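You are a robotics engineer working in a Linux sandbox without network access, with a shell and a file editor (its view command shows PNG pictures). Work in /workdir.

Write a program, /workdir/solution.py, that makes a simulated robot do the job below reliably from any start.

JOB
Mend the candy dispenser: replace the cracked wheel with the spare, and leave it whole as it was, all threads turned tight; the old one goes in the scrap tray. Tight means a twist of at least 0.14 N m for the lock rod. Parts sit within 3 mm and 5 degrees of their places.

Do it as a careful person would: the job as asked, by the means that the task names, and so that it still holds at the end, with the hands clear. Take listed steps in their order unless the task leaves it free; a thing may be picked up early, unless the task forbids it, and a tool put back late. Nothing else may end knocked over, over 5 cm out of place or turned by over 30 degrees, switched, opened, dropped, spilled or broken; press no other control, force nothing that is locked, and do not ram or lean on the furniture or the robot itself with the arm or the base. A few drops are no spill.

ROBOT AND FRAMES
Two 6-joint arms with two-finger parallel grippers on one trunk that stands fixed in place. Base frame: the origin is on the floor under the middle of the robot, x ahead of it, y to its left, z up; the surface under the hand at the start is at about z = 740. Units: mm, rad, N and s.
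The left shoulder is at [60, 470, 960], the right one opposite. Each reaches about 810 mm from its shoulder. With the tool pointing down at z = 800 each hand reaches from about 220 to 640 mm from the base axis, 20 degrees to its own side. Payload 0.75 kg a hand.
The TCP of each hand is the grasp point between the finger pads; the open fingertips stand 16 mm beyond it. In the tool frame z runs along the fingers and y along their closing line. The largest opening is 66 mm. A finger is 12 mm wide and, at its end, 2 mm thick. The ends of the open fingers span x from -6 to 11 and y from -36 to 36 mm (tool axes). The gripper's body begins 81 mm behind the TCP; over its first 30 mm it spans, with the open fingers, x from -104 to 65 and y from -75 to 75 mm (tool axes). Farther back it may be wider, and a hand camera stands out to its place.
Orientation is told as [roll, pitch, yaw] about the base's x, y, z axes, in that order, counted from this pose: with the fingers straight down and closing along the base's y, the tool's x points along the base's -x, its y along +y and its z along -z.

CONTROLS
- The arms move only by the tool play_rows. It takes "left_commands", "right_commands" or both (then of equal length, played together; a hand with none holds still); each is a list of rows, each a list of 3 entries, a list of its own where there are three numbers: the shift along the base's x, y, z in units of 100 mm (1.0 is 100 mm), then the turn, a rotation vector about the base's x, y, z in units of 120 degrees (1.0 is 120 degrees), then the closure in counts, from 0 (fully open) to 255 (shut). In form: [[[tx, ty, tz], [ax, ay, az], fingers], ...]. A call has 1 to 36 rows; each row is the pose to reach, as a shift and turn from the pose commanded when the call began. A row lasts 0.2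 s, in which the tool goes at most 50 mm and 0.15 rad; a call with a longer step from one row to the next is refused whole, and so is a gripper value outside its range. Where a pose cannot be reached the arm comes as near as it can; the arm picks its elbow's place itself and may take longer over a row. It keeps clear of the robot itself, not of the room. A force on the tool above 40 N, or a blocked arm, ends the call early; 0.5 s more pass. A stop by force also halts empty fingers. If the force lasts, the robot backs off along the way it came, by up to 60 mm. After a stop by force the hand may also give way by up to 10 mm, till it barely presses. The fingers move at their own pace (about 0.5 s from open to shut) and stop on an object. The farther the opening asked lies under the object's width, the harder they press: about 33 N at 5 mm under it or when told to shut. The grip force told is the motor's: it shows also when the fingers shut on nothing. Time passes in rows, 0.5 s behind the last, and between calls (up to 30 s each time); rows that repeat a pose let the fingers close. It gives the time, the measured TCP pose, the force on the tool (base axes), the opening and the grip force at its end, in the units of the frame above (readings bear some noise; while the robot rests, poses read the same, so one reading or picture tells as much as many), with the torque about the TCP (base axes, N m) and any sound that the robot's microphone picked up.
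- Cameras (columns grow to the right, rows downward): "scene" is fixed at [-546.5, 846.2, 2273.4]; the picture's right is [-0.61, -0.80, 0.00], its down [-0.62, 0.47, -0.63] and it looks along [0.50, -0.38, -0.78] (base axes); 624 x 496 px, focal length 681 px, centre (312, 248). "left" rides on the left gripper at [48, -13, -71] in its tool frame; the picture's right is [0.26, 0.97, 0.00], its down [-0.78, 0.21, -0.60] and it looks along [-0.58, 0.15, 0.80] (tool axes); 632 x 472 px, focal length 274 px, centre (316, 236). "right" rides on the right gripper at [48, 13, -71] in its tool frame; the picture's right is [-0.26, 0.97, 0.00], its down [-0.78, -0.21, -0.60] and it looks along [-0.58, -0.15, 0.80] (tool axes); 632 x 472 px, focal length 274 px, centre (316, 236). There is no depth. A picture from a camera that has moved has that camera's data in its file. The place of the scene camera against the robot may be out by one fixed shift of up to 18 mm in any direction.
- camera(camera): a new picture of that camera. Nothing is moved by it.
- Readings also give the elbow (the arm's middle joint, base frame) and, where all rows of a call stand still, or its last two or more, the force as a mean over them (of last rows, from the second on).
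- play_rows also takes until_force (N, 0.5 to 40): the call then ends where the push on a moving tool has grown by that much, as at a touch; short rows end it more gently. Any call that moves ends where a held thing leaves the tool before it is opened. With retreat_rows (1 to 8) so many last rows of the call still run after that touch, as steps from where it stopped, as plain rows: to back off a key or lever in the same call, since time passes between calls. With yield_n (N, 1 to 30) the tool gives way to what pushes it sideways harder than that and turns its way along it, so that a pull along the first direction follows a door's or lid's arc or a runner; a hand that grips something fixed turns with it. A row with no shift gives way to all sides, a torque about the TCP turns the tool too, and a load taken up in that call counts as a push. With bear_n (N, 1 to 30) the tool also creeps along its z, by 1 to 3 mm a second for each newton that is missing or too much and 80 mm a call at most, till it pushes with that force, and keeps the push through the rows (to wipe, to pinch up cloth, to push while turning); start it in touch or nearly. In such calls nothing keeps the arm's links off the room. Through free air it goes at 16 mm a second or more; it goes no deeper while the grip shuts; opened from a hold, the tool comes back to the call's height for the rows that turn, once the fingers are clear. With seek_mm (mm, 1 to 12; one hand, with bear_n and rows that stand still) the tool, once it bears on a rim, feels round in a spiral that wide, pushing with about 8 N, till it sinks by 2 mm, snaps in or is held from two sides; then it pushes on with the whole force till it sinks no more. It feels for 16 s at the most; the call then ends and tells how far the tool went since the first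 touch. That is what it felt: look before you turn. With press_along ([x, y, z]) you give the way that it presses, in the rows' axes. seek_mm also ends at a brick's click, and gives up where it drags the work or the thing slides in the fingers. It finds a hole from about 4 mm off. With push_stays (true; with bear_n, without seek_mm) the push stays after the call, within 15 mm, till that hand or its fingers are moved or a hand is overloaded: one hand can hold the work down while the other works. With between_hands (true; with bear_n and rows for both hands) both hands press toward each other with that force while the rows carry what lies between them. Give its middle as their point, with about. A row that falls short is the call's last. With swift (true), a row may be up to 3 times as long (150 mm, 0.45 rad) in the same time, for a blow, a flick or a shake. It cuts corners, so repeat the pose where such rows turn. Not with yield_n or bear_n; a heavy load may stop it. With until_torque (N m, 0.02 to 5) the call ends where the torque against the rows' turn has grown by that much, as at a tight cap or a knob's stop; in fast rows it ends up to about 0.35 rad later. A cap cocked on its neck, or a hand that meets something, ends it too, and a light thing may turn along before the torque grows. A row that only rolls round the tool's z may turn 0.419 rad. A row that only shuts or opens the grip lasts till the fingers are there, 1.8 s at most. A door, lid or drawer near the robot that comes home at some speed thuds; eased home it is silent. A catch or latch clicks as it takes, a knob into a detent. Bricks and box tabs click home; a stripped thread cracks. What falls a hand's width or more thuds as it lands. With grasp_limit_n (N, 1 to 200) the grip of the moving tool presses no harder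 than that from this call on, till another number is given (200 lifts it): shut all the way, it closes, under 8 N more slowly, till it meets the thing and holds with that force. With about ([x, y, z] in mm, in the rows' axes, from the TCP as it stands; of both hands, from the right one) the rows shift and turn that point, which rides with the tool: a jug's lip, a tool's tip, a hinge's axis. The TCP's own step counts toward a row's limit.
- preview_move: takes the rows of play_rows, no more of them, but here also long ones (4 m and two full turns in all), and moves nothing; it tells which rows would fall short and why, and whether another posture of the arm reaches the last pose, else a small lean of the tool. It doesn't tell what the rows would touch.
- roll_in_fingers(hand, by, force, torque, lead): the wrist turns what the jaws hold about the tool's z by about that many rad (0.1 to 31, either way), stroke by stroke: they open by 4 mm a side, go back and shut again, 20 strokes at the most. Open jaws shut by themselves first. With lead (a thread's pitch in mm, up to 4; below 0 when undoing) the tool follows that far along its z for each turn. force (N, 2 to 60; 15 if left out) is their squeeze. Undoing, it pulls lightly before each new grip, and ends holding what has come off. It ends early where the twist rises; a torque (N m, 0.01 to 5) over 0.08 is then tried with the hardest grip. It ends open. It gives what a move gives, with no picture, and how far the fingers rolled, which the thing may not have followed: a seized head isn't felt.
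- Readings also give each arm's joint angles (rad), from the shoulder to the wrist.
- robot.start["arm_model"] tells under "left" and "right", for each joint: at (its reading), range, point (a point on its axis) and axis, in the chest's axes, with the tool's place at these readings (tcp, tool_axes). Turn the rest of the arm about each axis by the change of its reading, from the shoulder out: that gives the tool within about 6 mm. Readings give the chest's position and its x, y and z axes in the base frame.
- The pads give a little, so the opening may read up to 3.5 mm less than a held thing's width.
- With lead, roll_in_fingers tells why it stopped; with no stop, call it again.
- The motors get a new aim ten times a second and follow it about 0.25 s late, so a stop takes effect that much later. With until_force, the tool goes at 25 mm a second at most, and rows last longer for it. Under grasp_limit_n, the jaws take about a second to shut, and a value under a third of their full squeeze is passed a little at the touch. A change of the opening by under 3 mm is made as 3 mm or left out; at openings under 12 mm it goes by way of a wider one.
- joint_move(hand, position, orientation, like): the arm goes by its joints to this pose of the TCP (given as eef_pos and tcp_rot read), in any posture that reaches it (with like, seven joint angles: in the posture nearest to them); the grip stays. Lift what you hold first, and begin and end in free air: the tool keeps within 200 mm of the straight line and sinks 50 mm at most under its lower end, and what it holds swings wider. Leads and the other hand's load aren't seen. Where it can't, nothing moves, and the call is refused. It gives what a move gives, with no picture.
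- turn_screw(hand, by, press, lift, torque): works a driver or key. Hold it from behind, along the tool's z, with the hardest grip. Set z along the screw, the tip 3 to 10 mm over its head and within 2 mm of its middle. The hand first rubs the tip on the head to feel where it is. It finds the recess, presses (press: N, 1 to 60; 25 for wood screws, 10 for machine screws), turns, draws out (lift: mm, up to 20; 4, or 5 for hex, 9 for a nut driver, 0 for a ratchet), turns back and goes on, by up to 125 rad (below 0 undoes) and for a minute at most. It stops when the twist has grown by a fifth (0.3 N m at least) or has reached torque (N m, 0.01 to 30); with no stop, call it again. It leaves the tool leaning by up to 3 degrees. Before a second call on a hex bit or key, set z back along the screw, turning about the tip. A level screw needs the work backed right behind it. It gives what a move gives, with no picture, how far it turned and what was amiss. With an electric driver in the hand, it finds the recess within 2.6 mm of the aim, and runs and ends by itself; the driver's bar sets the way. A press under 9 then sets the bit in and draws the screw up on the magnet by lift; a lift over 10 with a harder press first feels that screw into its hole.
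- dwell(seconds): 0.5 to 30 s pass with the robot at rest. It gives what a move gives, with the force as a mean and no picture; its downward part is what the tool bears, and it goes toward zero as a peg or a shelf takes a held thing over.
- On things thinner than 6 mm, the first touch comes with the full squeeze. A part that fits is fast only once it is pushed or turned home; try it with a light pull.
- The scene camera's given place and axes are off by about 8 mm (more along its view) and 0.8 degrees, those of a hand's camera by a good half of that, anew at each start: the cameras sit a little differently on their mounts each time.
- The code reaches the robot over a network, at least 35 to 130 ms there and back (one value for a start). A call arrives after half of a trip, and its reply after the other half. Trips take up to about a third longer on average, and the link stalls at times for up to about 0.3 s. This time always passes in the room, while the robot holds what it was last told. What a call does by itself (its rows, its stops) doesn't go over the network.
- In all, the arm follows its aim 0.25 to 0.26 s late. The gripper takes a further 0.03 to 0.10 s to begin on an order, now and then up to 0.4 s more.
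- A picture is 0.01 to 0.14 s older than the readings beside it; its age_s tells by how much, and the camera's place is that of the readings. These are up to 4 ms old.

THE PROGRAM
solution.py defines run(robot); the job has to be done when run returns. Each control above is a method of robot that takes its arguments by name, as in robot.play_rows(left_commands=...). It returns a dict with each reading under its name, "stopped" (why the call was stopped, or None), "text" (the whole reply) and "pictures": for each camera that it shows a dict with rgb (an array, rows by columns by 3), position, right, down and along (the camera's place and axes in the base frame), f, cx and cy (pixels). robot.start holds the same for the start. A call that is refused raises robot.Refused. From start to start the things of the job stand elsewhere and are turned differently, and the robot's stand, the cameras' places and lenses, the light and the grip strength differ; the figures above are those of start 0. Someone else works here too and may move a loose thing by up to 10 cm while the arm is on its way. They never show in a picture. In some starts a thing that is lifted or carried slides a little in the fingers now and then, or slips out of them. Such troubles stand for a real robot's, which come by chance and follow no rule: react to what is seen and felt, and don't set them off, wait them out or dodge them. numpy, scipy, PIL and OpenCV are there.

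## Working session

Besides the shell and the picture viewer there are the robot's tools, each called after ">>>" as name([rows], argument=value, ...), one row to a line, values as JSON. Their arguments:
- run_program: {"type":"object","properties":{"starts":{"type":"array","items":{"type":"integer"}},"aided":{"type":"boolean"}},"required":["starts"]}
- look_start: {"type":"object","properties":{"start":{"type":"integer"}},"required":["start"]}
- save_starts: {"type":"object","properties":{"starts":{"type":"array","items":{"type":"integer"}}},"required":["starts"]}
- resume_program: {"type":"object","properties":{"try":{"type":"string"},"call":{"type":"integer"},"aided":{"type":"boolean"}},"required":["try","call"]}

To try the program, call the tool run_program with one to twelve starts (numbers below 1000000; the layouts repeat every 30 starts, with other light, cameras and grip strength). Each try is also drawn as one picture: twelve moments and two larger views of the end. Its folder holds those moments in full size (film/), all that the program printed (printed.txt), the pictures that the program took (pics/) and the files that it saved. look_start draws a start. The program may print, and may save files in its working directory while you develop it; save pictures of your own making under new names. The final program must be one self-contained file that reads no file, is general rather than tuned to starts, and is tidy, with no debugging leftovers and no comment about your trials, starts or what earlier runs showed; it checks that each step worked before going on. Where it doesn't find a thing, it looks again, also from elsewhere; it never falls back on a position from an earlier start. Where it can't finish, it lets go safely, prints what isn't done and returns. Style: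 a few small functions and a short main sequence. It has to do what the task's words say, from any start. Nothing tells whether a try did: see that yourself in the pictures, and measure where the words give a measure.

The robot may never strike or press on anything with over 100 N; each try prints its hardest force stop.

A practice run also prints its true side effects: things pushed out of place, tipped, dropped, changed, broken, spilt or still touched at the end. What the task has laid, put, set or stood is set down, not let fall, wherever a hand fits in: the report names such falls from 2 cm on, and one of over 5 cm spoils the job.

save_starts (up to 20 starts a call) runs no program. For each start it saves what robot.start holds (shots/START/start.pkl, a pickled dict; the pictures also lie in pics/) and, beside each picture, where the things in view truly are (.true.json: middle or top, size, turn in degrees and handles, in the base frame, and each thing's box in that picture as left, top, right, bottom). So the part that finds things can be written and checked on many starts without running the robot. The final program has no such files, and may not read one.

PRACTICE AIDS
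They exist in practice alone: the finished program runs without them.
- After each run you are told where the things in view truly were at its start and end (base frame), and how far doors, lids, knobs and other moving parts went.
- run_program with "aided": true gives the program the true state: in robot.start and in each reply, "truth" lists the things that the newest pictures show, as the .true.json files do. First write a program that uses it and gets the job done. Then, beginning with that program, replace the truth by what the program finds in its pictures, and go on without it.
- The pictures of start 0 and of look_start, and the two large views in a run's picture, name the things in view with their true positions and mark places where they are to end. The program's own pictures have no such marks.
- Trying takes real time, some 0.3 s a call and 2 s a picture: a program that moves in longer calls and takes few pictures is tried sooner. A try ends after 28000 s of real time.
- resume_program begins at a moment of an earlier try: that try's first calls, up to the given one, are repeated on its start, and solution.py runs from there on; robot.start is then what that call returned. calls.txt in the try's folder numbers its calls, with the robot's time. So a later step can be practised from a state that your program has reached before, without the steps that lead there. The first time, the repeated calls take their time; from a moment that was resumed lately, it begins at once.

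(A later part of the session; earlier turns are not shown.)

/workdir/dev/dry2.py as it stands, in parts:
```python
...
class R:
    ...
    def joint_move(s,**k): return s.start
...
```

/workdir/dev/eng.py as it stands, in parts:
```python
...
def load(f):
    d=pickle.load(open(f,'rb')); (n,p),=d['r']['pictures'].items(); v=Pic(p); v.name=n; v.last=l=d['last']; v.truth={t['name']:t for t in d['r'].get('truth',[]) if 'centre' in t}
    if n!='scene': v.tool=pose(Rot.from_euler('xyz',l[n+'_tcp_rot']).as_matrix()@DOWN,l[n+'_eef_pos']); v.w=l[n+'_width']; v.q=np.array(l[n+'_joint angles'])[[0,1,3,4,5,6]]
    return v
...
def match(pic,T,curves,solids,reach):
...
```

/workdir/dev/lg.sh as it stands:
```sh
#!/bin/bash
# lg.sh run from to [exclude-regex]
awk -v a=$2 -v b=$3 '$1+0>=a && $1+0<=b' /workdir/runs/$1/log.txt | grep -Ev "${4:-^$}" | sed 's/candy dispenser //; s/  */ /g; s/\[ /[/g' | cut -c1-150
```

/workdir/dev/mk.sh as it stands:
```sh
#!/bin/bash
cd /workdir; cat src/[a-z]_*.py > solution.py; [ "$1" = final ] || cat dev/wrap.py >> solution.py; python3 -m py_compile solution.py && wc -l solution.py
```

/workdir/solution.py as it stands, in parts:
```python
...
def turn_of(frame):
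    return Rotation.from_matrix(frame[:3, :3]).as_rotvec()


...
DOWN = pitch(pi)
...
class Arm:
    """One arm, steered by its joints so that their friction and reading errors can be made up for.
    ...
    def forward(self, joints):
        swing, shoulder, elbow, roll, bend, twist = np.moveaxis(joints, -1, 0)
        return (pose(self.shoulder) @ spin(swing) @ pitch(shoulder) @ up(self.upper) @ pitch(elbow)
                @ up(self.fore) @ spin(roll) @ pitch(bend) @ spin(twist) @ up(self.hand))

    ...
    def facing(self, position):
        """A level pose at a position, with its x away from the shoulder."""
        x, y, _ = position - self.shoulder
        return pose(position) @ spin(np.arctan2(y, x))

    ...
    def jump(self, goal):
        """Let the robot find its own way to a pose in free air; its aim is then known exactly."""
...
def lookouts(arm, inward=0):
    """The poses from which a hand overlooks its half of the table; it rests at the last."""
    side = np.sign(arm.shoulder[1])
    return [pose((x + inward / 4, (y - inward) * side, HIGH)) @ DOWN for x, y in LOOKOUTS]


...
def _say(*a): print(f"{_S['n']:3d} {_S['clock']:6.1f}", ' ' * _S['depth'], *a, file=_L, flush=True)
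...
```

```bash
cd /workdir; ls runs/044_start31 | grep -v '^p[0-9]'; sed -n '1,4p;288,298p' runs/044_start31/calls.txt | cut -c1-600; dev/lg.sh 044_start31 345 385 | cut -c1-220
```

```text
calls.txt
film
film.png
fits.pk
log.txt
pics
printed.txt
solution.py
1 1.7 s joint_move
2 3.7 s joint_move
3 6.8 s play_rows
4 6.9 s camera
288 617.6 s play_rows
289 617.7 s camera
290 619.6 s play_rows
291 619.7 s camera
292 621.8 s play_rows
293 624.0 s play_rows
294 625.9 s play_rows
295 627.3 s play_rows
296 629.5 s play_rows
297 632.5 s play_rows
298 634.0 s play_rows
345 727.4 go 8 [488.3 141. 999.5][0.3 -0. ]y-38.0 miss [1.8 -0.8 2.5] F29
346 727.4 PIC 70 left [488.3 141. 999.5][0.3 -0. ]y-38.0 err [-0.2 0. -3.4 -1.1 -0.8] -0.2
346 727.4 fit LID (0.99 [486.6 141.5 912.4][0. -0.1]y0.3) d [0.1 -0.3 0.4] c1.00
346 727.4 fit KNOB (0.96 [487.9 141.3 945.6][0.1 0.1]y6.8) d [1.1 -0. 5.4] c0.81
346 727.4 fit KNOB (1.00 [487.8 141.3 945.6][0.1 0.1]y7.4) d [1.1 -0. 5.4] c0.81
346 727.4 fit KNOB (0.98 [487.8 141.4 945.8][0.1 0.1]y6.8) d [1.1 0. 3.1] c0.81
346 727.4 fit KNOB (1.00 [487.8 141.3 945.7][0. 0.1]y7.3) d [1.1 0. 3. ] c0.81
346 727.4 fit KNOB (1.00 [487.7 141.4 945.9][0. 0.1]y6.8) d [1. 0. 0.2] c0.82
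346 727.4 fit KNOB (1.00 [487.8 141.4 945.9][-0. 0.1]y7.3) d [1. 0. 0.2] c0.82
346 727.4 knob_rise -> (5.93 [487.8 141.3 945.6][0.1 0.1]y7.4)
346 727.4 sits_home -> True
346 727.4 tighten_rod 
346 727.4 knob_rise 
346 727.4 locate left lid 
347 730.8 go 8 [468.1 155.3 1033.7][0.4 -0.1]y-37.5 miss [1.2 -1.3 3.7] F27
348 730.8 PIC 71 left [468.1 155.3 1033.7][0.4 -0.1]y-37.5 err [-0.2 0. -3.4 -1.2 -0.7] 0.1
348 730.8 fit LID (0.96 [486.7 141.7 912. ][-0.1 -0.1]y0.2) d [-0. 0.4 0. ] c1.00
349 734.0 go 8 [488.8 141.3 1001.6][0.4 -0.5]y-37.9 miss [2.2 -0.4 4.6] F29
350 734.0 PIC 72 left [488.8 141.3 1001.6][0.4 -0.5]y-37.9 err [-0.2 0. -3.4 -1.2 -0.8] 0.1
350 734.0 fit LID (1.00 [486.4 141.3 912.2][-0. -0.]y0.2) d [-0.2 -0.4 0.2] c1.00
350 734.0 fit KNOB (0.96 [487.6 141.3 945.4][0.1 0.3]y7.3) d [1.1 -0.1 5.3] c0.82
350 734.0 fit KNOB (1.00 [487.6 141.3 945.4][0.1 0.2]y7.8) d [1.1 -0.1 5.3] c0.82
350 734.0 fit KNOB (0.98 [487.5 141.3 945.6][0.1 0.3]y7.2) d [1.1 -0.1 3. ] c0.82
350 734.0 fit KNOB (1.00 [487.5 141.3 945.6][0. 0.2]y7.9) d [1.1 -0.1 3. ] c0.82
350 734.0 fit KNOB (1.00 [487.5 141.3 945.7][-0.1 0.2]y7.3) d [1. -0.1 0.2] c0.82
350 734.0 fit KNOB (1.00 [487.5 141.3 945.8][-0.1 0.2]y7.9) d [1. -0.1 0.2] c0.82
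350 734.0 knob_rise -> (5.85 [487.6 141.3 945.4][0.1 0.2]y7.8)
351 736.9 go 7 [488.9 140.9 972.4][0.5 -0.4]y-59.9 miss [1.3 -0.4 6.4] F11
352 738.7 go 3 [489.3 140.1 983.9][0.6 -0.3]y-59.6 miss [1.7 -1.2 2.9] F22
353 740.9 go 5 [488.9 139.7 969.8][1.2 -0.7]y-59.5 miss [1.3 -1.6 3.8] F24
354 742.7 go 3 [489.9 140.6 983.9][0.6 -0.4]y-59.6 miss [2.3 -0.6 2.9] F24
355 744.9 go 5 [487.9 140.5 968.9][0.5 -0.3]y-59.8 miss [0.3 -0.8 2.9] F26
356 746.3 jaws 48.5 48.1 [489.2 139.1 974.5][0.9 -0.8]y-60.1 F13
357 748.8 twist -3.14 at -2.732 mz 0.02 w 48.1 [489.6 139.6 974.4][0.8 -0.9]y119.8
358 750.6 go 3 [491.4 138.6 981. ][0.6 -0.6]y119.8 miss [1.8 -0.9 2.9] F25
359 752.8 go 5 [490.7 139. 965.4][0.5 -0.3]y119.9 miss [1.1 -0.6 2.4] F25
360 754.6 go 3 [491.2 138.1 982.2][0.8 -0.6]y119.8 miss [1.6 -1.4 4.1] F9
361 756.6 go 5 [490.6 140.2 966.3][0.1 -0.2]y119.5 miss [1. 0.6 3.3] F25
362 758.4 go 3 [492.4 138.1 979.1][0.6 -0.6]y119.3 miss [2.8 -1.5 1. ] F22
363 760.6 go 5 [491. 139.3 964.3][0.3 -0.2]y119.8 miss [1.4 -0.3 1.2] F25
364 762.1 TRUE base [478. 150. 803. -79. 1.]
364 762.1 TRUE spare [489. 152. 822. 40. 1.]
364 762.1 TRUE brush disc [489. 152. 844. -79. 1.]
364 762.1 TRUE globe [491. 153. 877. -78. 1.]
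364 762.1 TRUE lid [490. 153. 927. -80. 1.]
364 762.1 TRUE lock rod [490. 152. 914. -82. 1.]
364 762.1 jaws 0 30.4 [490.2 138.4 964.6][0.3 -0.4]y119.7 F20
365 762.9 TRUE spare [488. 152. 821. 40. 1.]
365 762.9 TRUE brush disc [489. 152. 843. -79. 1.]
365 762.9 TRUE globe [491. 153. 876. -78. 1.]
365 762.9 TRUE lid [490. 153. 926. -80. 1.]
365 762.9 TRUE lock rod [489. 152. 914. -82. 1.]
366 766.1 TRUE base [480. 153. 803. -83. 1.]
366 766.1 TRUE spare [491. 153. 822. 36. 1.]
366 766.1 TRUE brush disc [491. 153. 844. -83. 1.]
366 766.1 TRUE globe [492. 153. 877. -83. 1.]
366 766.1 TRUE lid [491. 152. 927. -84. 1.]
366 766.1 TRUE lock rod [490. 152. 914. 7. 1.]
366 766.1 twist 4.71 at 1.978 mz 0.07 w 30.4 [492.1 141.7 963.5][0.1 0.1]y-149.8
367 767.5 TRUE base [480. 154. 802. -83. 0.]
367 767.5 TRUE spare [490. 155. 821. 36. 0.]
367 767.5 TRUE brush disc [490. 155. 843. -83. 0.]
367 767.5 TRUE globe [491. 156. 876. -83. 0.]
367 767.5 TRUE lid [490. 156. 926. -84. 0.]
367 767.5 TRUE lock rod [490. 155. 913. 8. 0.]
367 767.5 jaws 48.5 48.5 [492.9 140.8 963.4][0.2 -0.1]y-150.0 F13
368 770.7 twist -4.71 at -2.724 mz -0.01 w 48.5 [493.3 140.7 967.8][0.3 -0.2]y119.6
369 772.1 TRUE spare [491. 155. 821. 36. 0.]
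369 772.1 TRUE brush disc [491. 155. 843. -83. 0.]
369 772.1 TRUE globe [492. 156. 876. -83. 0.]
369 772.1 TRUE lid [491. 156. 926. -84. 0.]
369 772.1 jaws 0 30.4 [491.7 139.3 967.8][0.1 -0.1]y119.7 F26
371 776.1 TRUE base [481. 154. 803. -85. 1.]
371 776.1 TRUE spare [492. 155. 822. 34. 1.]
371 776.1 TRUE brush disc [492. 154. 844. -85. 1.]
371 776.1 TRUE globe [493. 155. 877. -85. 1.]
371 776.1 TRUE lid [492. 153. 927. -86. 1.]
371 776.1 TRUE lock rod [492. 153. 913. 98. 1.]
371 776.1 twist 4.71 at 1.980 mz 0.05 w 30.4 [494.9 143.9 966.8][-0. 0.3]y-149.6
372 777.5 TRUE base [481. 155. 802. -85. 0.]
372 777.5 TRUE spare [492. 156. 821. 34. 0.]
372 777.5 TRUE brush disc [492. 156. 843. -85. 0.]
372 777.5 TRUE globe [492. 157. 876. -85. 0.]
372 777.5 TRUE lid [492. 157. 926. -86. 0.]
372 777.5 TRUE lock rod [491. 156. 912. 98. 0.]
372 777.5 jaws 48.5 48.5 [495.4 143.8 966.1][0. 0.2]y-149.7 F9
373 780.8 twist -4.71 at -2.728 mz -0.02 w 48.5 [496.2 142.8 971.3][0.3 -0. ]y120.2
374 782.6 go 3 [498.2 141.6 981.4][0.9 -0.6]y120.1 miss [2. -1.2 3.3] F24
375 784.8 go 5 [496.6 141.6 967.3][0.3 -0.4]y120.1 miss [0.4 -1.1 4.2] F15
376 786.6 go 3 [499.1 143. 984.6][0.9 -0.9]y119.9 miss [2.9 0.2 6.6] F8
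377 788.6 go 5 [498. 141.7 970. ][0.7 -0.4]y120.0 miss [1.8 -1. 7. ] F22
378 790.4 go 3 [498. 140.6 980.8][0.5 -0.6]y120.2 miss [1.8 -2.1 2.7] F24
379 792.7 go 5 [497.7 140.9 963.8][0.4 -0.4]y120.0 miss [1.5 -1.8 0.7] F26
380 794.5 go 3 [499. 143.4 981.9][0.8 -0.8]y120.0 miss [2.8 0.6 3.9] F7
381 796.5 go 5 [497.1 142.7 967.5][0.5 -0.5]y120.0 miss [0.9 -0. 4.4] F26
382 798.3 go 3 [498.1 140.8 981.4][0.8 -0.5]y120.2 miss [1.9 -1.9 3.3] F23
383 800.5 go 5 [497.4 143.1 967.1][0.6 -0.3]y120.0 miss [1.2 0.4 4.1] F25
384 802.0 TRUE base [482. 155. 803. -85. 1.]
384 802.0 TRUE spare [493. 156. 821. 34. 1.]
384 802.0 TRUE brush disc [493. 157. 843. -85. 1.]
384 802.0 TRUE globe [494. 157. 876. -85. 1.]
384 802.0 TRUE lid [494. 157. 926. -86. 1.]
384 802.0 TRUE lock rod [493. 156. 912. 99. 1.]
384 802.0 jaws 0 30.4 [495.4 140.5 967.1][0.5 -0.6]y119.6 F21
385 802.8 TRUE spare [493. 156. 822. 34. 1.]
385 802.8 TRUE brush disc [493. 156. 844. -85. 1.]
385 802.8 TRUE globe [494. 157. 877. -85. 1.]
385 802.8 TRUE lid [494. 157. 927. -86. 1.]
385 802.8 TRUE lock rod [494. 156. 913. 99. 1.]
```

```bash
cd /workdir; dev/lg.sh 044_start31 27 100 'fit|TRUE' | cut -c1-220 | head -70; python3 - <<'E'
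import pickle,numpy as np
s=pickle.load(open('/workdir/shots/1/start.pkl','rb'))
m=s['arm_model']['left']
k=np.array([m['point'][j] for j in (1,3,5)]+[m['tcp']]);print(np.linalg.norm(np.diff(k,axis=0),axis=1), m['range'], m['at'])
E
```

```text
 27 67.1 go 20 [469.4 156. 1029. ][-0.4 0.2]y-37.5 miss [-0.6 -0.1 -1. ] F25
 28 67.1 PIC 12 left [469.4 156. 1029. ][-0.4 0.2]y-37.5 err [0. -0.2 -3.1 -1.1 0.2] 1.0
 29 70.3 go 8 [487.2 140.8 996.7][-0.1 0.2]y-37.7 miss [0.5 1.2 -0.3] F28
 30 70.3 PIC 13 left [487.2 140.8 996.7][-0.1 0.2]y-37.7 err [0.1 -0.2 -3.3 -1.3 0.2] 1.4
 30 70.3 knob_rise -> (0.00 [487. 138.9 939.7][-0.1 0.4]y7.7)
 31 72.9 go 7 [487. 140.4 964.8][0.2 0.1]y-59.6 miss [0. 1.5 1.6] F24
 32 74.7 go 3 [486.9 139.9 977.3][0.2 0. ]y-59.8 miss [-0.2 1. -0.8] F22
 33 76.7 go 4 [487.2 139.4 960.6][-0.1 0.2]y-59.7 miss [0.2 0.5 -2.6] F4
 34 78.2 jaws 48.5 48.1 [487.4 139.4 962.1][0. 0.3]y-59.7 F17
 35 80.2 twist 2.36 at 2.734 mz 0.01 w 48.1 [487.7 139.3 961.4][0.1 0.2]y165.4
 36 81.8 jaws 0 30.4 [487.5 138.8 961.5][0.1 0.2]y165.3 F9
 38 86.6 twist -0.60 at 2.145 mz -0.05 w 30.4 [487.7 140.3 961.7][-0.2 0.3]y-160.7
 39 89.6 twist -4.11 at -1.969 mz -0.02 w 30.4 [486.6 139.3 962.2][-0.4 0.4]y74.8
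 40 91.0 jaws 48.5 48.5 [486.9 139.7 962.2][-0.4 0.4]y74.9 F13
 41 94.3 twist 4.71 at 2.741 mz 0.02 w 48.5 [487.4 140. 962.6][-0.3 0.4]y165.1
 42 95.7 jaws 0 30.4 [487.4 140. 962.6][-0.3 0.4]y164.9 F11
 44 97.7 twist -0.07 at 2.686 mz -0.04 w 30.4 [487.3 140. 962.6][-0.3 0.4]y168.2
 45 100.9 twist -4.64 at -1.957 mz -0.06 w 30.4 [486.5 139.4 963.1][-0.5 0.2]y74.2
 46 102.3 jaws 48.5 48.5 [486.4 139.5 963.2][-0.5 0.2]y74.3 F12
 47 105.2 twist 3.93 at 1.965 mz 0.03 w 48.5 [487.3 139.6 963.2][-0.4 0.2]y-150.4
 48 106.9 jaws 0 30.4 [487.1 139.8 963.4][-0.4 0.3]y-150.7 F12
 50 108.9 twist -0.07 at 1.916 mz -0.07 w 30.4 [486.9 140.4 963.1][-0.4 0.3]y-147.6
 51 112.1 twist -4.64 at -2.732 mz -0.06 w 30.4 [486.7 140.1 963.7][-0.6 0.1]y118.7
 52 113.5 jaws 48.5 48.5 [486.6 140.1 963.6][-0.6 0.2]y118.8 F13
 53 116.7 twist 4.71 at 1.976 mz 0.03 w 48.5 [487. 140.1 962.9][-0.6 0.1]y-151.0
 54 118.3 jaws 0 30.4 [486.6 140.4 962.8][-0.6 0.2]y-151.1 F24
 56 120.4 twist -0.07 at 1.923 mz -0.04 w 30.4 [486.6 140.4 962.9][-0.6 0.1]y-148.0
 57 123.6 twist -4.64 at -2.722 mz -0.04 w 30.4 [486.7 140.1 963.4][-0.5 0.1]y118.2
 58 125.0 jaws 48.5 48.5 [486.7 140.1 963.4][-0.6 0. ]y118.4 F6
 59 128.2 twist 4.71 at 1.986 mz 0.06 w 48.5 [487. 140.5 964.2][-0.4 0.1]y-151.6
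 60 129.6 jaws 0 30.4 [487.1 140.5 964.3][-0.5 0.1]y-151.9 F13
 62 131.6 twist -0.07 at 1.927 mz -0.11 w 30.4 [487. 140.5 964.3][-0.4 0.1]y-148.2
 63 134.8 twist -4.64 at -2.713 mz -0.04 w 30.4 [486.8 139.8 964.7][-0.6 0.1]y117.6
 64 136.3 jaws 48.5 48.5 [486.8 139.9 964.7][-0.5 0.1]y117.9 F13
 65 139.5 twist 4.71 at 1.994 mz 0.05 w 48.5 [487.1 140.2 965. ][-0.4 0.1]y-152.1
 66 141.1 jaws 0 30.4 [487.1 140.2 965.1][-0.5 0.1]y-152.4 F11
 68 143.1 twist -0.07 at 1.935 mz -0.02 w 30.4 [487. 140.3 965. ][-0.5 0.1]y-148.6
 69 146.3 twist -4.64 at -2.702 mz -0.09 w 30.4 [486.9 140. 965.8][-0.5 -0. ]y117.0
 70 147.8 jaws 48.5 48.5 [486.8 140.1 965.8][-0.6 -0. ]y117.2 F7
 71 150.9 twist 4.71 at 2.010 mz -0.01 w 48.5 [487.2 140.5 965.4][-0.5 0.1]y-152.9
 72 153.0 jaws 0 30.4 [487.1 140.5 965.4][-0.5 0.1]y-153.1 F6
 74 155.0 twist -0.07 at 1.953 mz -0.02 w 30.4 [487.2 140.5 965.3][-0.5 0.1]y-149.7
 75 158.3 twist -4.64 at -2.693 mz -0.05 w 30.4 [486.9 139.8 966.1][-0.6 -0.1]y116.5
 76 159.7 jaws 48.5 48.5 [486.9 139.9 966.3][-0.6 -0.1]y116.6 F14
 77 162.9 twist 4.71 at 2.021 mz 0.0 w 48.5 [487.7 139.8 966.6][-0.4 -0. ]y-153.6
 78 164.5 jaws 0 30.4 [487.6 140.1 966.7][-0.5 0. ]y-153.6 F14
 80 166.5 twist -0.07 at 1.959 mz -0.06 w 30.4 [487.5 140.4 966.4][-0.5 0.1]y-150.0
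 81 169.7 twist -4.64 at -2.685 mz 0.01 w 30.4 [487.5 139.4 969.4][-0.6 -0.1]y116.1
 82 171.2 jaws 48.5 48.3 [487.3 139.6 969.9][-0.7 -0.1]y116.4 F16
 83 173.4 go 5 [488.1 139.5 1003. ][-0.6 0.1]y116.4 miss [0.8 -0.1 -1.9] F26
 83 173.4 set_aside lid 
 83 173.4 locate left lid 
 84 180.2 go 27 [467.4 154.6 1027.9][0.2 0. ]y-37.5 miss [0.3 0.2 -2.1] F26
 85 181.7 jaws 66.0 65.9 [467.2 154.4 1028. ][0. 0.1]y-37.9 F1
 86 181.7 PIC 14 left [467.2 154.4 1028. ][0. 0.1]y-37.9 err [0.2 -0.3 -3.4 -1.3 0.2] 1.6
 86 181.7 plan left lid <1350> <1350> 
 86 181.7 plan -> ([-0.3 0.3 34.4][12. -12.]y-45.0 [460. 560. 740.][0. 0.]y59.3)
 86 181.7 pick left lid [-0.3 0.3 34.4][12. -12.]y-45.0 
 87 185.3 go 9 [464.1 162.8 1044.1][12. -12.3]y-45.8 miss [-0.5 0.3 0.4] F18
 88 185.3 PIC 15 left [464.1 162.8 1044.1][12. -12.3]y-45.8 err [0.2 -0.3 -3.5 -1.3 0.2] 1.8
 89 186.9 jaws 56.7 56.9 [463.8 162.9 1043.8][12. -12.2]y-45.9 F3
 90 189.3 go 6 [479. 148.3 980.5][11.9 -11.9]y-46.1 miss [0. 0.6 0.7] F6
 91 191.7 go 7 [487. 140.5 946.2][12. -11.8]y-45.9 miss [0.7 0.3 -0.2] F5
 92 193.1 jaws 0 37.0 [487.2 140.5 946.3][12.1 -11.9]y-45.9 F3
 93 195.2 go 4 [486.6 141.3 958. ][11.4 -11.5]y-46.1 miss [-0.6 0.8 -4.2] F7
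 94 197.4 go 6 [486.9 141.5 978.7][11.5 -11.3]y-45.9 miss [-0.3 1. -4.6] F9
 95 199.6 go 6 [486.8 141.2 998.2][11.4 -11.3]y-46.0 miss [-0.4 0.7 -6.1] F9
 96 201.8 go 6 [486.6 140.6 1020.8][11.4 -11.4]y-45.8 miss [-0.6 0.1 -4.5] F9
 96 201.8 set_down left [460. 560. 740.][0. 0.]y59.3 
 97 208.5 go 27 [459.9 562.1 832.9][16.2 4.5]y14.4 miss [0. 1.3 -1.3] F4
[305.83068845 299.9642312  199.8115362 ] [[-3.05433, 3.05433], [-1.81514, 1.22173], [0.0, 0.0], [0.03491, 3.10669], [-3.05433, 3.05433], [-1.8326, 2.19911], [-3.05433, 3.05433]] [0.49253, 0.1124, 0.00017, 1.44478, 0.00052, 1.59558, 0.49026]
```

```bash
cd /workdir; cat > dev/miss.py <<'E'
import sys,re,glob,numpy as np
for d in sorted(glob.glob(f'/workdir/runs/{sys.argv[1]}_start*')):
    rows=[];held=False
    for l in open(d+'/log.txt'):
        m=re.match(r'\s*(\d+)\s+\S+\s+jaws (\S+)',l)
        if m: held=float(m[2])==0
        m=re.match(r'\s*(\d+)\s+\S+\s+go \d+ \[([^\]]*)\].*miss \[([^\]]*)\]',l)
        if m and not held:
            p=np.array(m[2].split(),float);e=np.array(m[3].split(),float)
            if p[1]>0: rows.append((int(m[1]),*e))
    r=np.array(rows)
    print(d.split('/')[-1],' | '.join('%4.1f %4.1f %4.1f'%tuple(np.median(r[(r[:,0]>=a)&(r[:,0]<a+60),1:],0)) if ((r[:,0]>=a)&(r[:,0]<a+60)).any() else '-' for a in range(0,480,60)))
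E
python3 dev/miss.py 044; python3 dev/miss.py 042
```

```text
044_start31 -0.1  0.1 -0.2 |  0.2  0.3  0.2 | -0.3 -0.1 -1.2 |  1.1  0.2  0.6 |  1.1 -0.3  2.1 |  1.9 -0.4  2.7 |  1.7 -1.1  3.6 |  1.9 -0.6  5.6
044_start32 -0.1 -0.5  0.6 |  0.0  1.2  0.0 | -0.6 -0.6  0.4 |  0.0  1.0 -0.1 |  0.1 -0.1  0.2 |  0.0 -0.1  1.6 | -0.2  0.2  0.6 | -
044_start35  0.3  0.1  0.3 |  0.0  0.2 -0.3 | -0.4 -0.2  0.2 |  0.1  0.8 -0.1 |  0.3  0.3  0.0 |  0.2  0.3  1.0 | -0.2 -0.3  2.1 |  0.5  0.7  2.2
044_start36  0.2  0.3  0.2 | -0.2  0.3 -0.2 | -0.4 -0.9  0.2 |  0.1  0.2 -0.1 |  0.2 -0.1  0.2 |  0.1  0.4  0.0 |  0.1 -0.2  0.9 | -
044_start38  0.2 -0.2  0.2 |  0.4  0.3 -0.7 | -0.5 -0.1 -0.4 |  0.0  0.3 -0.2 |  0.1  0.0  0.7 | - | -0.1 -0.3  1.6 | -0.4 -0.4  3.9
044_start39 -0.2 -0.3  0.1 |  0.1  0.3  0.3 | -0.5 -0.2  0.4 |  0.1  0.1  0.1 |  0.1  0.0  0.4 |  0.2 -0.3  0.6 |  0.4 -0.2  1.4 | -
044_start41 -0.1  0.3  0.2 |  0.7  0.2  0.3 | -0.5 -0.7  0.3 | -0.2 -0.6 -0.5 |  0.0 -0.5  0.0 |  0.1  0.2 -0.5 | - |  0.3  0.2  1.4
044_start43 -0.1  0.6  0.3 |  0.1  0.2  0.0 | -0.1  0.3 -0.4 |  0.0  0.1  0.0 |  0.2 -0.2  0.3 | -0.2  0.3  0.3 | -0.1 -0.4 -0.2 | -0.1 -0.3  0.7
044_start44  0.5  0.0  0.0 | -0.2  0.0 -0.6 | -0.1  0.0 -0.2 | -0.1  0.3  0.1 | -0.1 -0.1  0.0 | -0.1  0.2  0.2 | -0.1  0.6  1.1 | -
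044_start46 -0.3  0.0 -0.3 | -0.1  0.0 -0.1 | -0.1 -0.4  0.0 | -0.2 -0.1  0.7 |  0.5  0.1  0.8 | -0.1 -0.5  0.1 |  0.1 -0.6  1.4 | -
044_start54 -0.4  0.0 -0.1 |  0.2 -0.1 -0.2 | -0.3 -0.4  0.6 |  0.2 -0.1  0.2 |  0.1  0.1  0.3 |  0.1  0.2  0.6 |  0.2 -0.3  1.4 |  0.1  0.1  1.0
044_start59 -0.2  0.1 -0.7 | -0.3  0.2 -0.7 | -0.1  0.0  0.4 |  0.4  0.2 -0.3 |  0.3  0.2  0.5 |  0.7  0.0 -0.5 | - | -0.7 -0.7  0.7
042_start0  0.0  0.2  0.2 | -0.3  0.2 -0.6 |  0.2  0.1  0.2 | -0.2 -0.2 -0.2 | - | - | - | -
042_start1 -0.4  0.0 -0.2 | -0.1  0.4  0.3 |  0.1 -0.1  0.3 |  0.3  0.7  0.7 |  0.5  0.2  0.6 |  0.1 -0.9  0.3 |  0.6 -0.3  0.8 |  0.8 -1.7  0.7
042_start2  0.3  0.5 -0.1 | -0.1  0.2 -0.1 | -0.7  0.0 -0.7 | -0.3 -0.2 -0.5 | -0.2 -0.2  0.2 |  0.5 -0.6  0.2 |  0.3 -0.2 -0.1 | -
042_start24 -0.3  0.2  0.2 | -0.1 -0.1 -0.4 |  0.3  0.6 -0.4 |  0.0  0.3 -0.6 | - | - | - | -
042_start29 -0.2  0.0 -0.1 |  0.3  0.0  0.5 | -0.8 -0.7 -0.1 |  0.6 -0.3  0.1 | - | - | - | -
042_start3  0.1 -0.2  0.3 |  0.4  0.2  0.0 | -0.1 -0.4  0.3 | -0.1  0.2 -0.3 | - | - | - | -
```

```bash
cd /workdir; ls runs | grep -E '^03[67]'; head -c 1500 runs/037_start16/printed.txt; ls runs/037_start16; head -c 1500 runs/037_start16/log.txt; grep -l preview dev/*.py
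```

```text
036_start16
037_start16
calls.txt
film
film.png
keep.pk
log.txt
pics
printed.txt
solution.py
766 0 0 -195:220 -180:204 -165:220 -150:232 -135:240 -120:244 -105:244 -90:240 -75:244 -60:244 -45:240 -30:232 -15:220 0:206 15:220 30:232 45:240 60:242 75:242 90:240 105:242
766 0 200 -195:220 -150:232 -105:244 -60:244 -15:220 30:232 75:242
800 0 0 -195:212 -150:222 -105:238 -60:236 -15:210 30:222 75:236
828 0 0 -195:200 -150:206 -105:224 -60:224 -15:202 30:212 75:222
766 0.3 0 -195:204 -150:216 -105:242 -60:262 -15:266 30:248 75:258
766 0.6 0 -195:200 -150:206 -105:242 -60:242 -15:278 30:272 75:266
```

```bash
cd /workdir; cat src/[a-z]_*.py > solution.py; cat >> solution.py <<'E'

def run(robot):
    np.set_printoptions(precision=2, suppress=True, linewidth=200)
    L = open('log.txt', 'w')
    def say(*a): print(*a, file=L, flush=True)
    arm = Arm(robot, 'left')
    home = lookouts(arm)[-1]
    arm.jump(home)
    say(arm.forward(arm.aim)[:3, 3])
    for s in ([9, 0, 0], [0, 0, 9], [.2, 0, 0], [0, 9, 0]):
        r = robot.preview_move(left_commands=[[s, [0, 0, 0], 0]])
        say(s, {k: v for k, v in r.items() if k != 'pictures'})
    r = robot.play_rows(left_commands=[[[.1234567, 0, 0], [0, 0, 0], 0]])
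    say(r['text'])
    t = arm.forward(arm.aim)
    r = robot.joint_move(hand='left', position=t[:3, 3].tolist(), orientation=[0, 0, 0], like=list(r['left_joint angles']))
    say(r['text'])
E
```

```text
(no output)
```

>>> run_program(starts=[1], aided=true)

```text
start 1: the program ran to its end; ended at 4 s after 7 calls; force stops 0; side effects: none; picture: runs/045_start1/film.png
truly, at the start (base frame, mm): candy dispenser base middle [477.0, 149.0, 802.0], turned -81.0 degrees; spare middle [289.0, -22.0, 751.0], turned 43.0 degrees; brush disc middle [487.0, 150.0, 843.0], turned -81.0 degrees; candy dispenser globe middle [487.0, 150.0, 876.0], turned -81.0 degrees; candy dispenser lid middle [487.0, 150.0, 926.0], turned -81.0 degrees; lock rod middle [487.0, 150.0, 908.0], turned -81.0 degrees; scrap tray top [565.0, -246.0, 744.0], turned -99.0 degrees
truly, at the end (base frame, mm): candy dispenser base middle [477.0, 149.0, 802.0], turned -81.0 degrees; spare middle [289.0, -22.0, 751.0], turned 43.0 degrees; brush disc middle [487.0, 150.0, 843.0], turned -81.0 degrees; candy dispenser globe middle [487.0, 150.0, 876.0], turned -81.0 degrees; candy dispenser lid middle [487.0, 150.0, 926.0], turned -81.0 degrees; lock rod middle [487.0, 150.0, 908.0], turned -81.0 degrees; scrap tray top [565.0, -246.0, 744.0], turned -99.0 degrees
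```

```bash
cd /workdir; cat runs/045_start1/log.txt | cut -c1-900
```

```text
[ 230.2   470.   1072.87]
[9, 0, 0] {'stopped': None, 'text': 'left hand would fall short: row 1 (row 1: the arm is stretched; short by 548.0 mm and 0.0 rad; no clear posture reaches the last pose from here)', 'left hand would fall short': 'row 1 (row 1: the arm is stretched; short by 548.0 mm and 0.0 rad; no clear posture reaches the last pose from here)', 'truth': [{'name': 'candy dispenser base', 'centre': [477.0, 149.0, 802.0], 'size': [132.0, 153.0, 124.0], 'yaw': -81.0, 'tilt': 0, 'foot_top_z': [740.0, 864.0]}, {'name': 'spare', 'centre': [289.0, -22.0, 751.0], 'size': [78.0, 78.0, 22.0], 'yaw': 43.0, 'tilt': 0, 'foot_top_z': [740.0, 762.0]}, {'name': 'brush disc', 'centre': [487.0, 150.0, 843.0], 'size': [92.0, 92.0, 18.0], 'yaw': -81.0, 'tilt': 0, 'foot_top_z': [834.0, 852.0]}, {'name': 'candy dispenser globe', 'centre': [487.0, 150.0, 876.0], 'size': [126.0, 126.0, 84.0], 'yaw': -81.0, 'tilt': 0, 'foot_t
[0, 0, 9] {'stopped': None, 'text': 'left hand would fall short: row 1 (row 1: joint 5 at its end (1 is at the shoulder); short by 737.0 mm and 0.0 rad; no clear posture reaches the last pose from here)', 'left hand would fall short': 'row 1 (row 1: joint 5 at its end (1 is at the shoulder); short by 737.0 mm and 0.0 rad; no clear posture reaches the last pose from here)', 'truth': [{'name': 'candy dispenser base', 'centre': [477.0, 149.0, 802.0], 'size': [132.0, 153.0, 124.0], 'yaw': -81.0, 'tilt': 0, 'foot_top_z': [740.0, 864.0]}, {'name': 'spare', 'centre': [289.0, -22.0, 751.0], 'size': [78.0, 78.0, 22.0], 'yaw': 43.0, 'tilt': 0, 'foot_top_z': [740.0, 762.0]}, {'name': 'brush disc', 'centre': [487.0, 150.0, 843.0], 'size': [92.0, 92.0, 18.0], 'yaw': -81.0, 'tilt': 0, 'foot_top_z':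 [834.0, 852.0]}, {'name': 'candy dispenser globe', 'centre': [487.0, 150.0, 876.0], 'size': [126.0, 126.
[0.2, 0, 0] {'stopped': None, 'text': 'every row is in reach', 'every row is in reach': '', 'truth': [{'name': 'candy dispenser base', 'centre': [477.0, 149.0, 802.0], 'size': [132.0, 153.0, 124.0], 'yaw': -81.0, 'tilt': 0, 'foot_top_z': [740.0, 864.0]}, {'name': 'spare', 'centre': [289.0, -22.0, 751.0], 'size': [78.0, 78.0, 22.0], 'yaw': 43.0, 'tilt': 0, 'foot_top_z': [740.0, 762.0]}, {'name': 'brush disc', 'centre': [487.0, 150.0, 843.0], 'size': [92.0, 92.0, 18.0], 'yaw': -81.0, 'tilt': 0, 'foot_top_z': [834.0, 852.0]}, {'name': 'candy dispenser globe', 'centre': [487.0, 150.0, 876.0], 'size': [126.0, 126.0, 84.0], 'yaw': -81.0, 'tilt': 0, 'foot_top_z': [834.0, 918.0]}, {'name': 'candy dispenser lid', 'centre': [487.0, 150.0, 926.0], 'size': [110.0, 110.0, 28.0], 'yaw': -81.0, 'tilt': 0, 'foot_top_z': [912.0, 940.0]}, {'name': 'lock rod', 'centre': [487.0, 150.0, 908.0], 'size': [34.0
[0, 9, 0] {'stopped': None, 'text': 'left hand would fall short: row 1 (row 1: the arm is stretched; short by 408.0 mm and 0.0 rad; no clear posture reaches the last pose from here)', 'left hand would fall short': 'row 1 (row 1: the arm is stretched; short by 408.0 mm and 0.0 rad; no clear posture reaches the last pose from here)', 'truth': [{'name': 'candy dispenser base', 'centre': [477.0, 149.0, 802.0], 'size': [132.0, 153.0, 124.0], 'yaw': -81.0, 'tilt': 0, 'foot_top_z': [740.0, 864.0]}, {'name': 'spare', 'centre': [289.0, -22.0, 751.0], 'size': [78.0, 78.0, 22.0], 'yaw': 43.0, 'tilt': 0, 'foot_top_z': [740.0, 762.0]}, {'name': 'brush disc', 'centre': [487.0, 150.0, 843.0], 'size': [92.0, 92.0, 18.0], 'yaw': -81.0, 'tilt': 0, 'foot_top_z': [834.0, 852.0]}, {'name': 'candy dispenser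 globe', 'centre': [487.0, 150.0, 876.0], 'size': [126.0, 126.0, 84.0], 'yaw': -81.0, 'tilt': 0, 'foot_t
clock: 3.0
left_eef_pos: [239.0, 470.2, 1069.9]
left_tcp_rot: [0.0, 0.003, 0.0]
left_ft_force: [-6.1, 1.2, -5.4]
left_wrist_torque: [-0.02, 0.41, -0.03]
left_width: 66.0
left_finger_force: 0.1
left_joint angles: [0.0, -0.595, 0.0, 2.073, 0.0, 1.669, -0.002]
left_elbow: [-58.8, 469.9, 1242.0]
right_eef_pos: [283.5, -58.6, 1054.7]
right_tcp_rot: [-0.012, 0.007, 0.0]
right_ft_force: [-7.1, -13.3, -8.8]
right_wrist_torque: [0.25, -0.19, 0.01]
right_width: 66.0
right_finger_force: 0.0
right_joint angles: [1.072, 0.41, 0.0, 1.016, 0.002, 1.73, 1.072]
right_elbow: [143.0, -317.0, 1210.9]
left joints allow a turn about the tool's z of: [2.967, -2.967]
chest position: [0.1, -0.2, 960.0]
chest axes: [[1.0, 0.0, 0.0], [0.0, 1.0, 0.0], [0.0, 0.0, 1.0]]
clock: 3.8
left_eef_pos: [233.2, 469.7, 1070.3]
left_tcp_rot: [0.002, 0.01, 0.0]
left_ft_force: [8.6, -0.7, 3.0]
left_wrist_torque: [-0.06, -0.39, 0.01]
left_width: 66.0
left_finger_force: 0.1
left_joint angles: [0.003, -0.609, 0.0, 2.08, -0.002, 1.682, 0.003]
left_elbow: [-63.1, 470.0, 1240.0]
right_eef_pos: [283.5, -58.6, 1054.7]
right_tcp_rot: [-0.012, 0.007, 0.0]
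right_ft_force: [-7.3, -12.6, -8.8]
right_wrist_torque: [0.26, -0.19, -0.03]
right_width: 66.0
right_finger_force: 0.1
right_joint angles: [1.072, 0.41, 0.0, 1.016, 0.002, 1.73, 1.072]
right_elbow: [143.0, -317.0, 1210.9]
chest position: [0.1, -0.2, 960.0]
chest axes: [[1.0, 0.0, 0.0], [0.0, 1.0, 0.0], [0.0, 0.0, 1.0]]
```

```bash
cd /workdir; cat > dev/exp_drift.py <<'E'

# ==== drift probe (development only) ====
import re as _re
_send = Arm.send
def _probe(arm):
    out = []
    start = arm.forward(arm.aim)
    for T in ((900, 470, 760), (60, 1300, 760), (500, 470, 50)):
        goal = arm.facing(np.array(T, float)) @ DOWN
        turn = turn_of(goal @ inv(start))
        rows = [[((goal - start)[:3, 3] / 100).tolist(), (turn / radians(120)).tolist(), arm.closure]]
        text = arm.robot.r.preview_move(left_commands=rows)['text']
        m = _re.search(r'short by (\S+) mm and (\S+) rad', text)
        out.append(f'{m[1]}/{m[2]}' if m else text)
    return out
def _sendp(arm, aims, **k):
    r = _send(arm, aims, **k)
    if arm.name == 'left':
        _say('DRIFT', *_probe(arm), 'trim', (arm.trim[:, :5] * 1e3).round().astype(int).ravel())
    return r
Arm.send = _sendp
E
dev/mk.sh; cat dev/exp_drift.py >> solution.py
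```

```text
1367 solution.py
```

>>> run_program(starts=[31], aided=true)

```text
start 31: the program ran to its end; ended at 1029 s after 1528 calls; force stops 0; side effects: none; picture: runs/046_start31/film.png
truly, at the start (base frame, mm): candy dispenser base middle [477.0, 149.0, 802.0], turned -81.0 degrees; spare middle [289.0, -22.0, 751.0], turned 43.0 degrees; brush disc middle [487.0, 150.0, 843.0], turned -81.0 degrees; candy dispenser globe middle [487.0, 150.0, 876.0], turned -81.0 degrees; candy dispenser lid middle [487.0, 150.0, 926.0], turned -81.0 degrees; lock rod middle [487.0, 150.0, 908.0], turned -81.0 degrees; cracked wheel middle [487.0, 150.0, 821.0], turned -81.0 degrees; scrap tray top [565.0, -246.0, 744.0], turned -99.0 degrees
truly, at the end (base frame, mm): candy dispenser base middle [488.0, 161.0, 802.0], turned -91.0 degrees; spare middle [500.0, 160.0, 821.0], turned -91.0 degrees; brush disc middle [500.0, 161.0, 843.0], turned -91.0 degrees; candy dispenser globe middle [501.0, 161.0, 876.0], turned -1.0 degrees; candy dispenser lid middle [500.0, 161.0, 926.0], turned -96.0 degrees; lock rod middle [499.0, 161.0, 908.0], turned 5.0 degrees; cracked wheel middle [570.0, -248.0, 755.0], turned -143.0 degrees; scrap tray top [565.0, -246.0, 744.0], turned -99.0 degrees
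```

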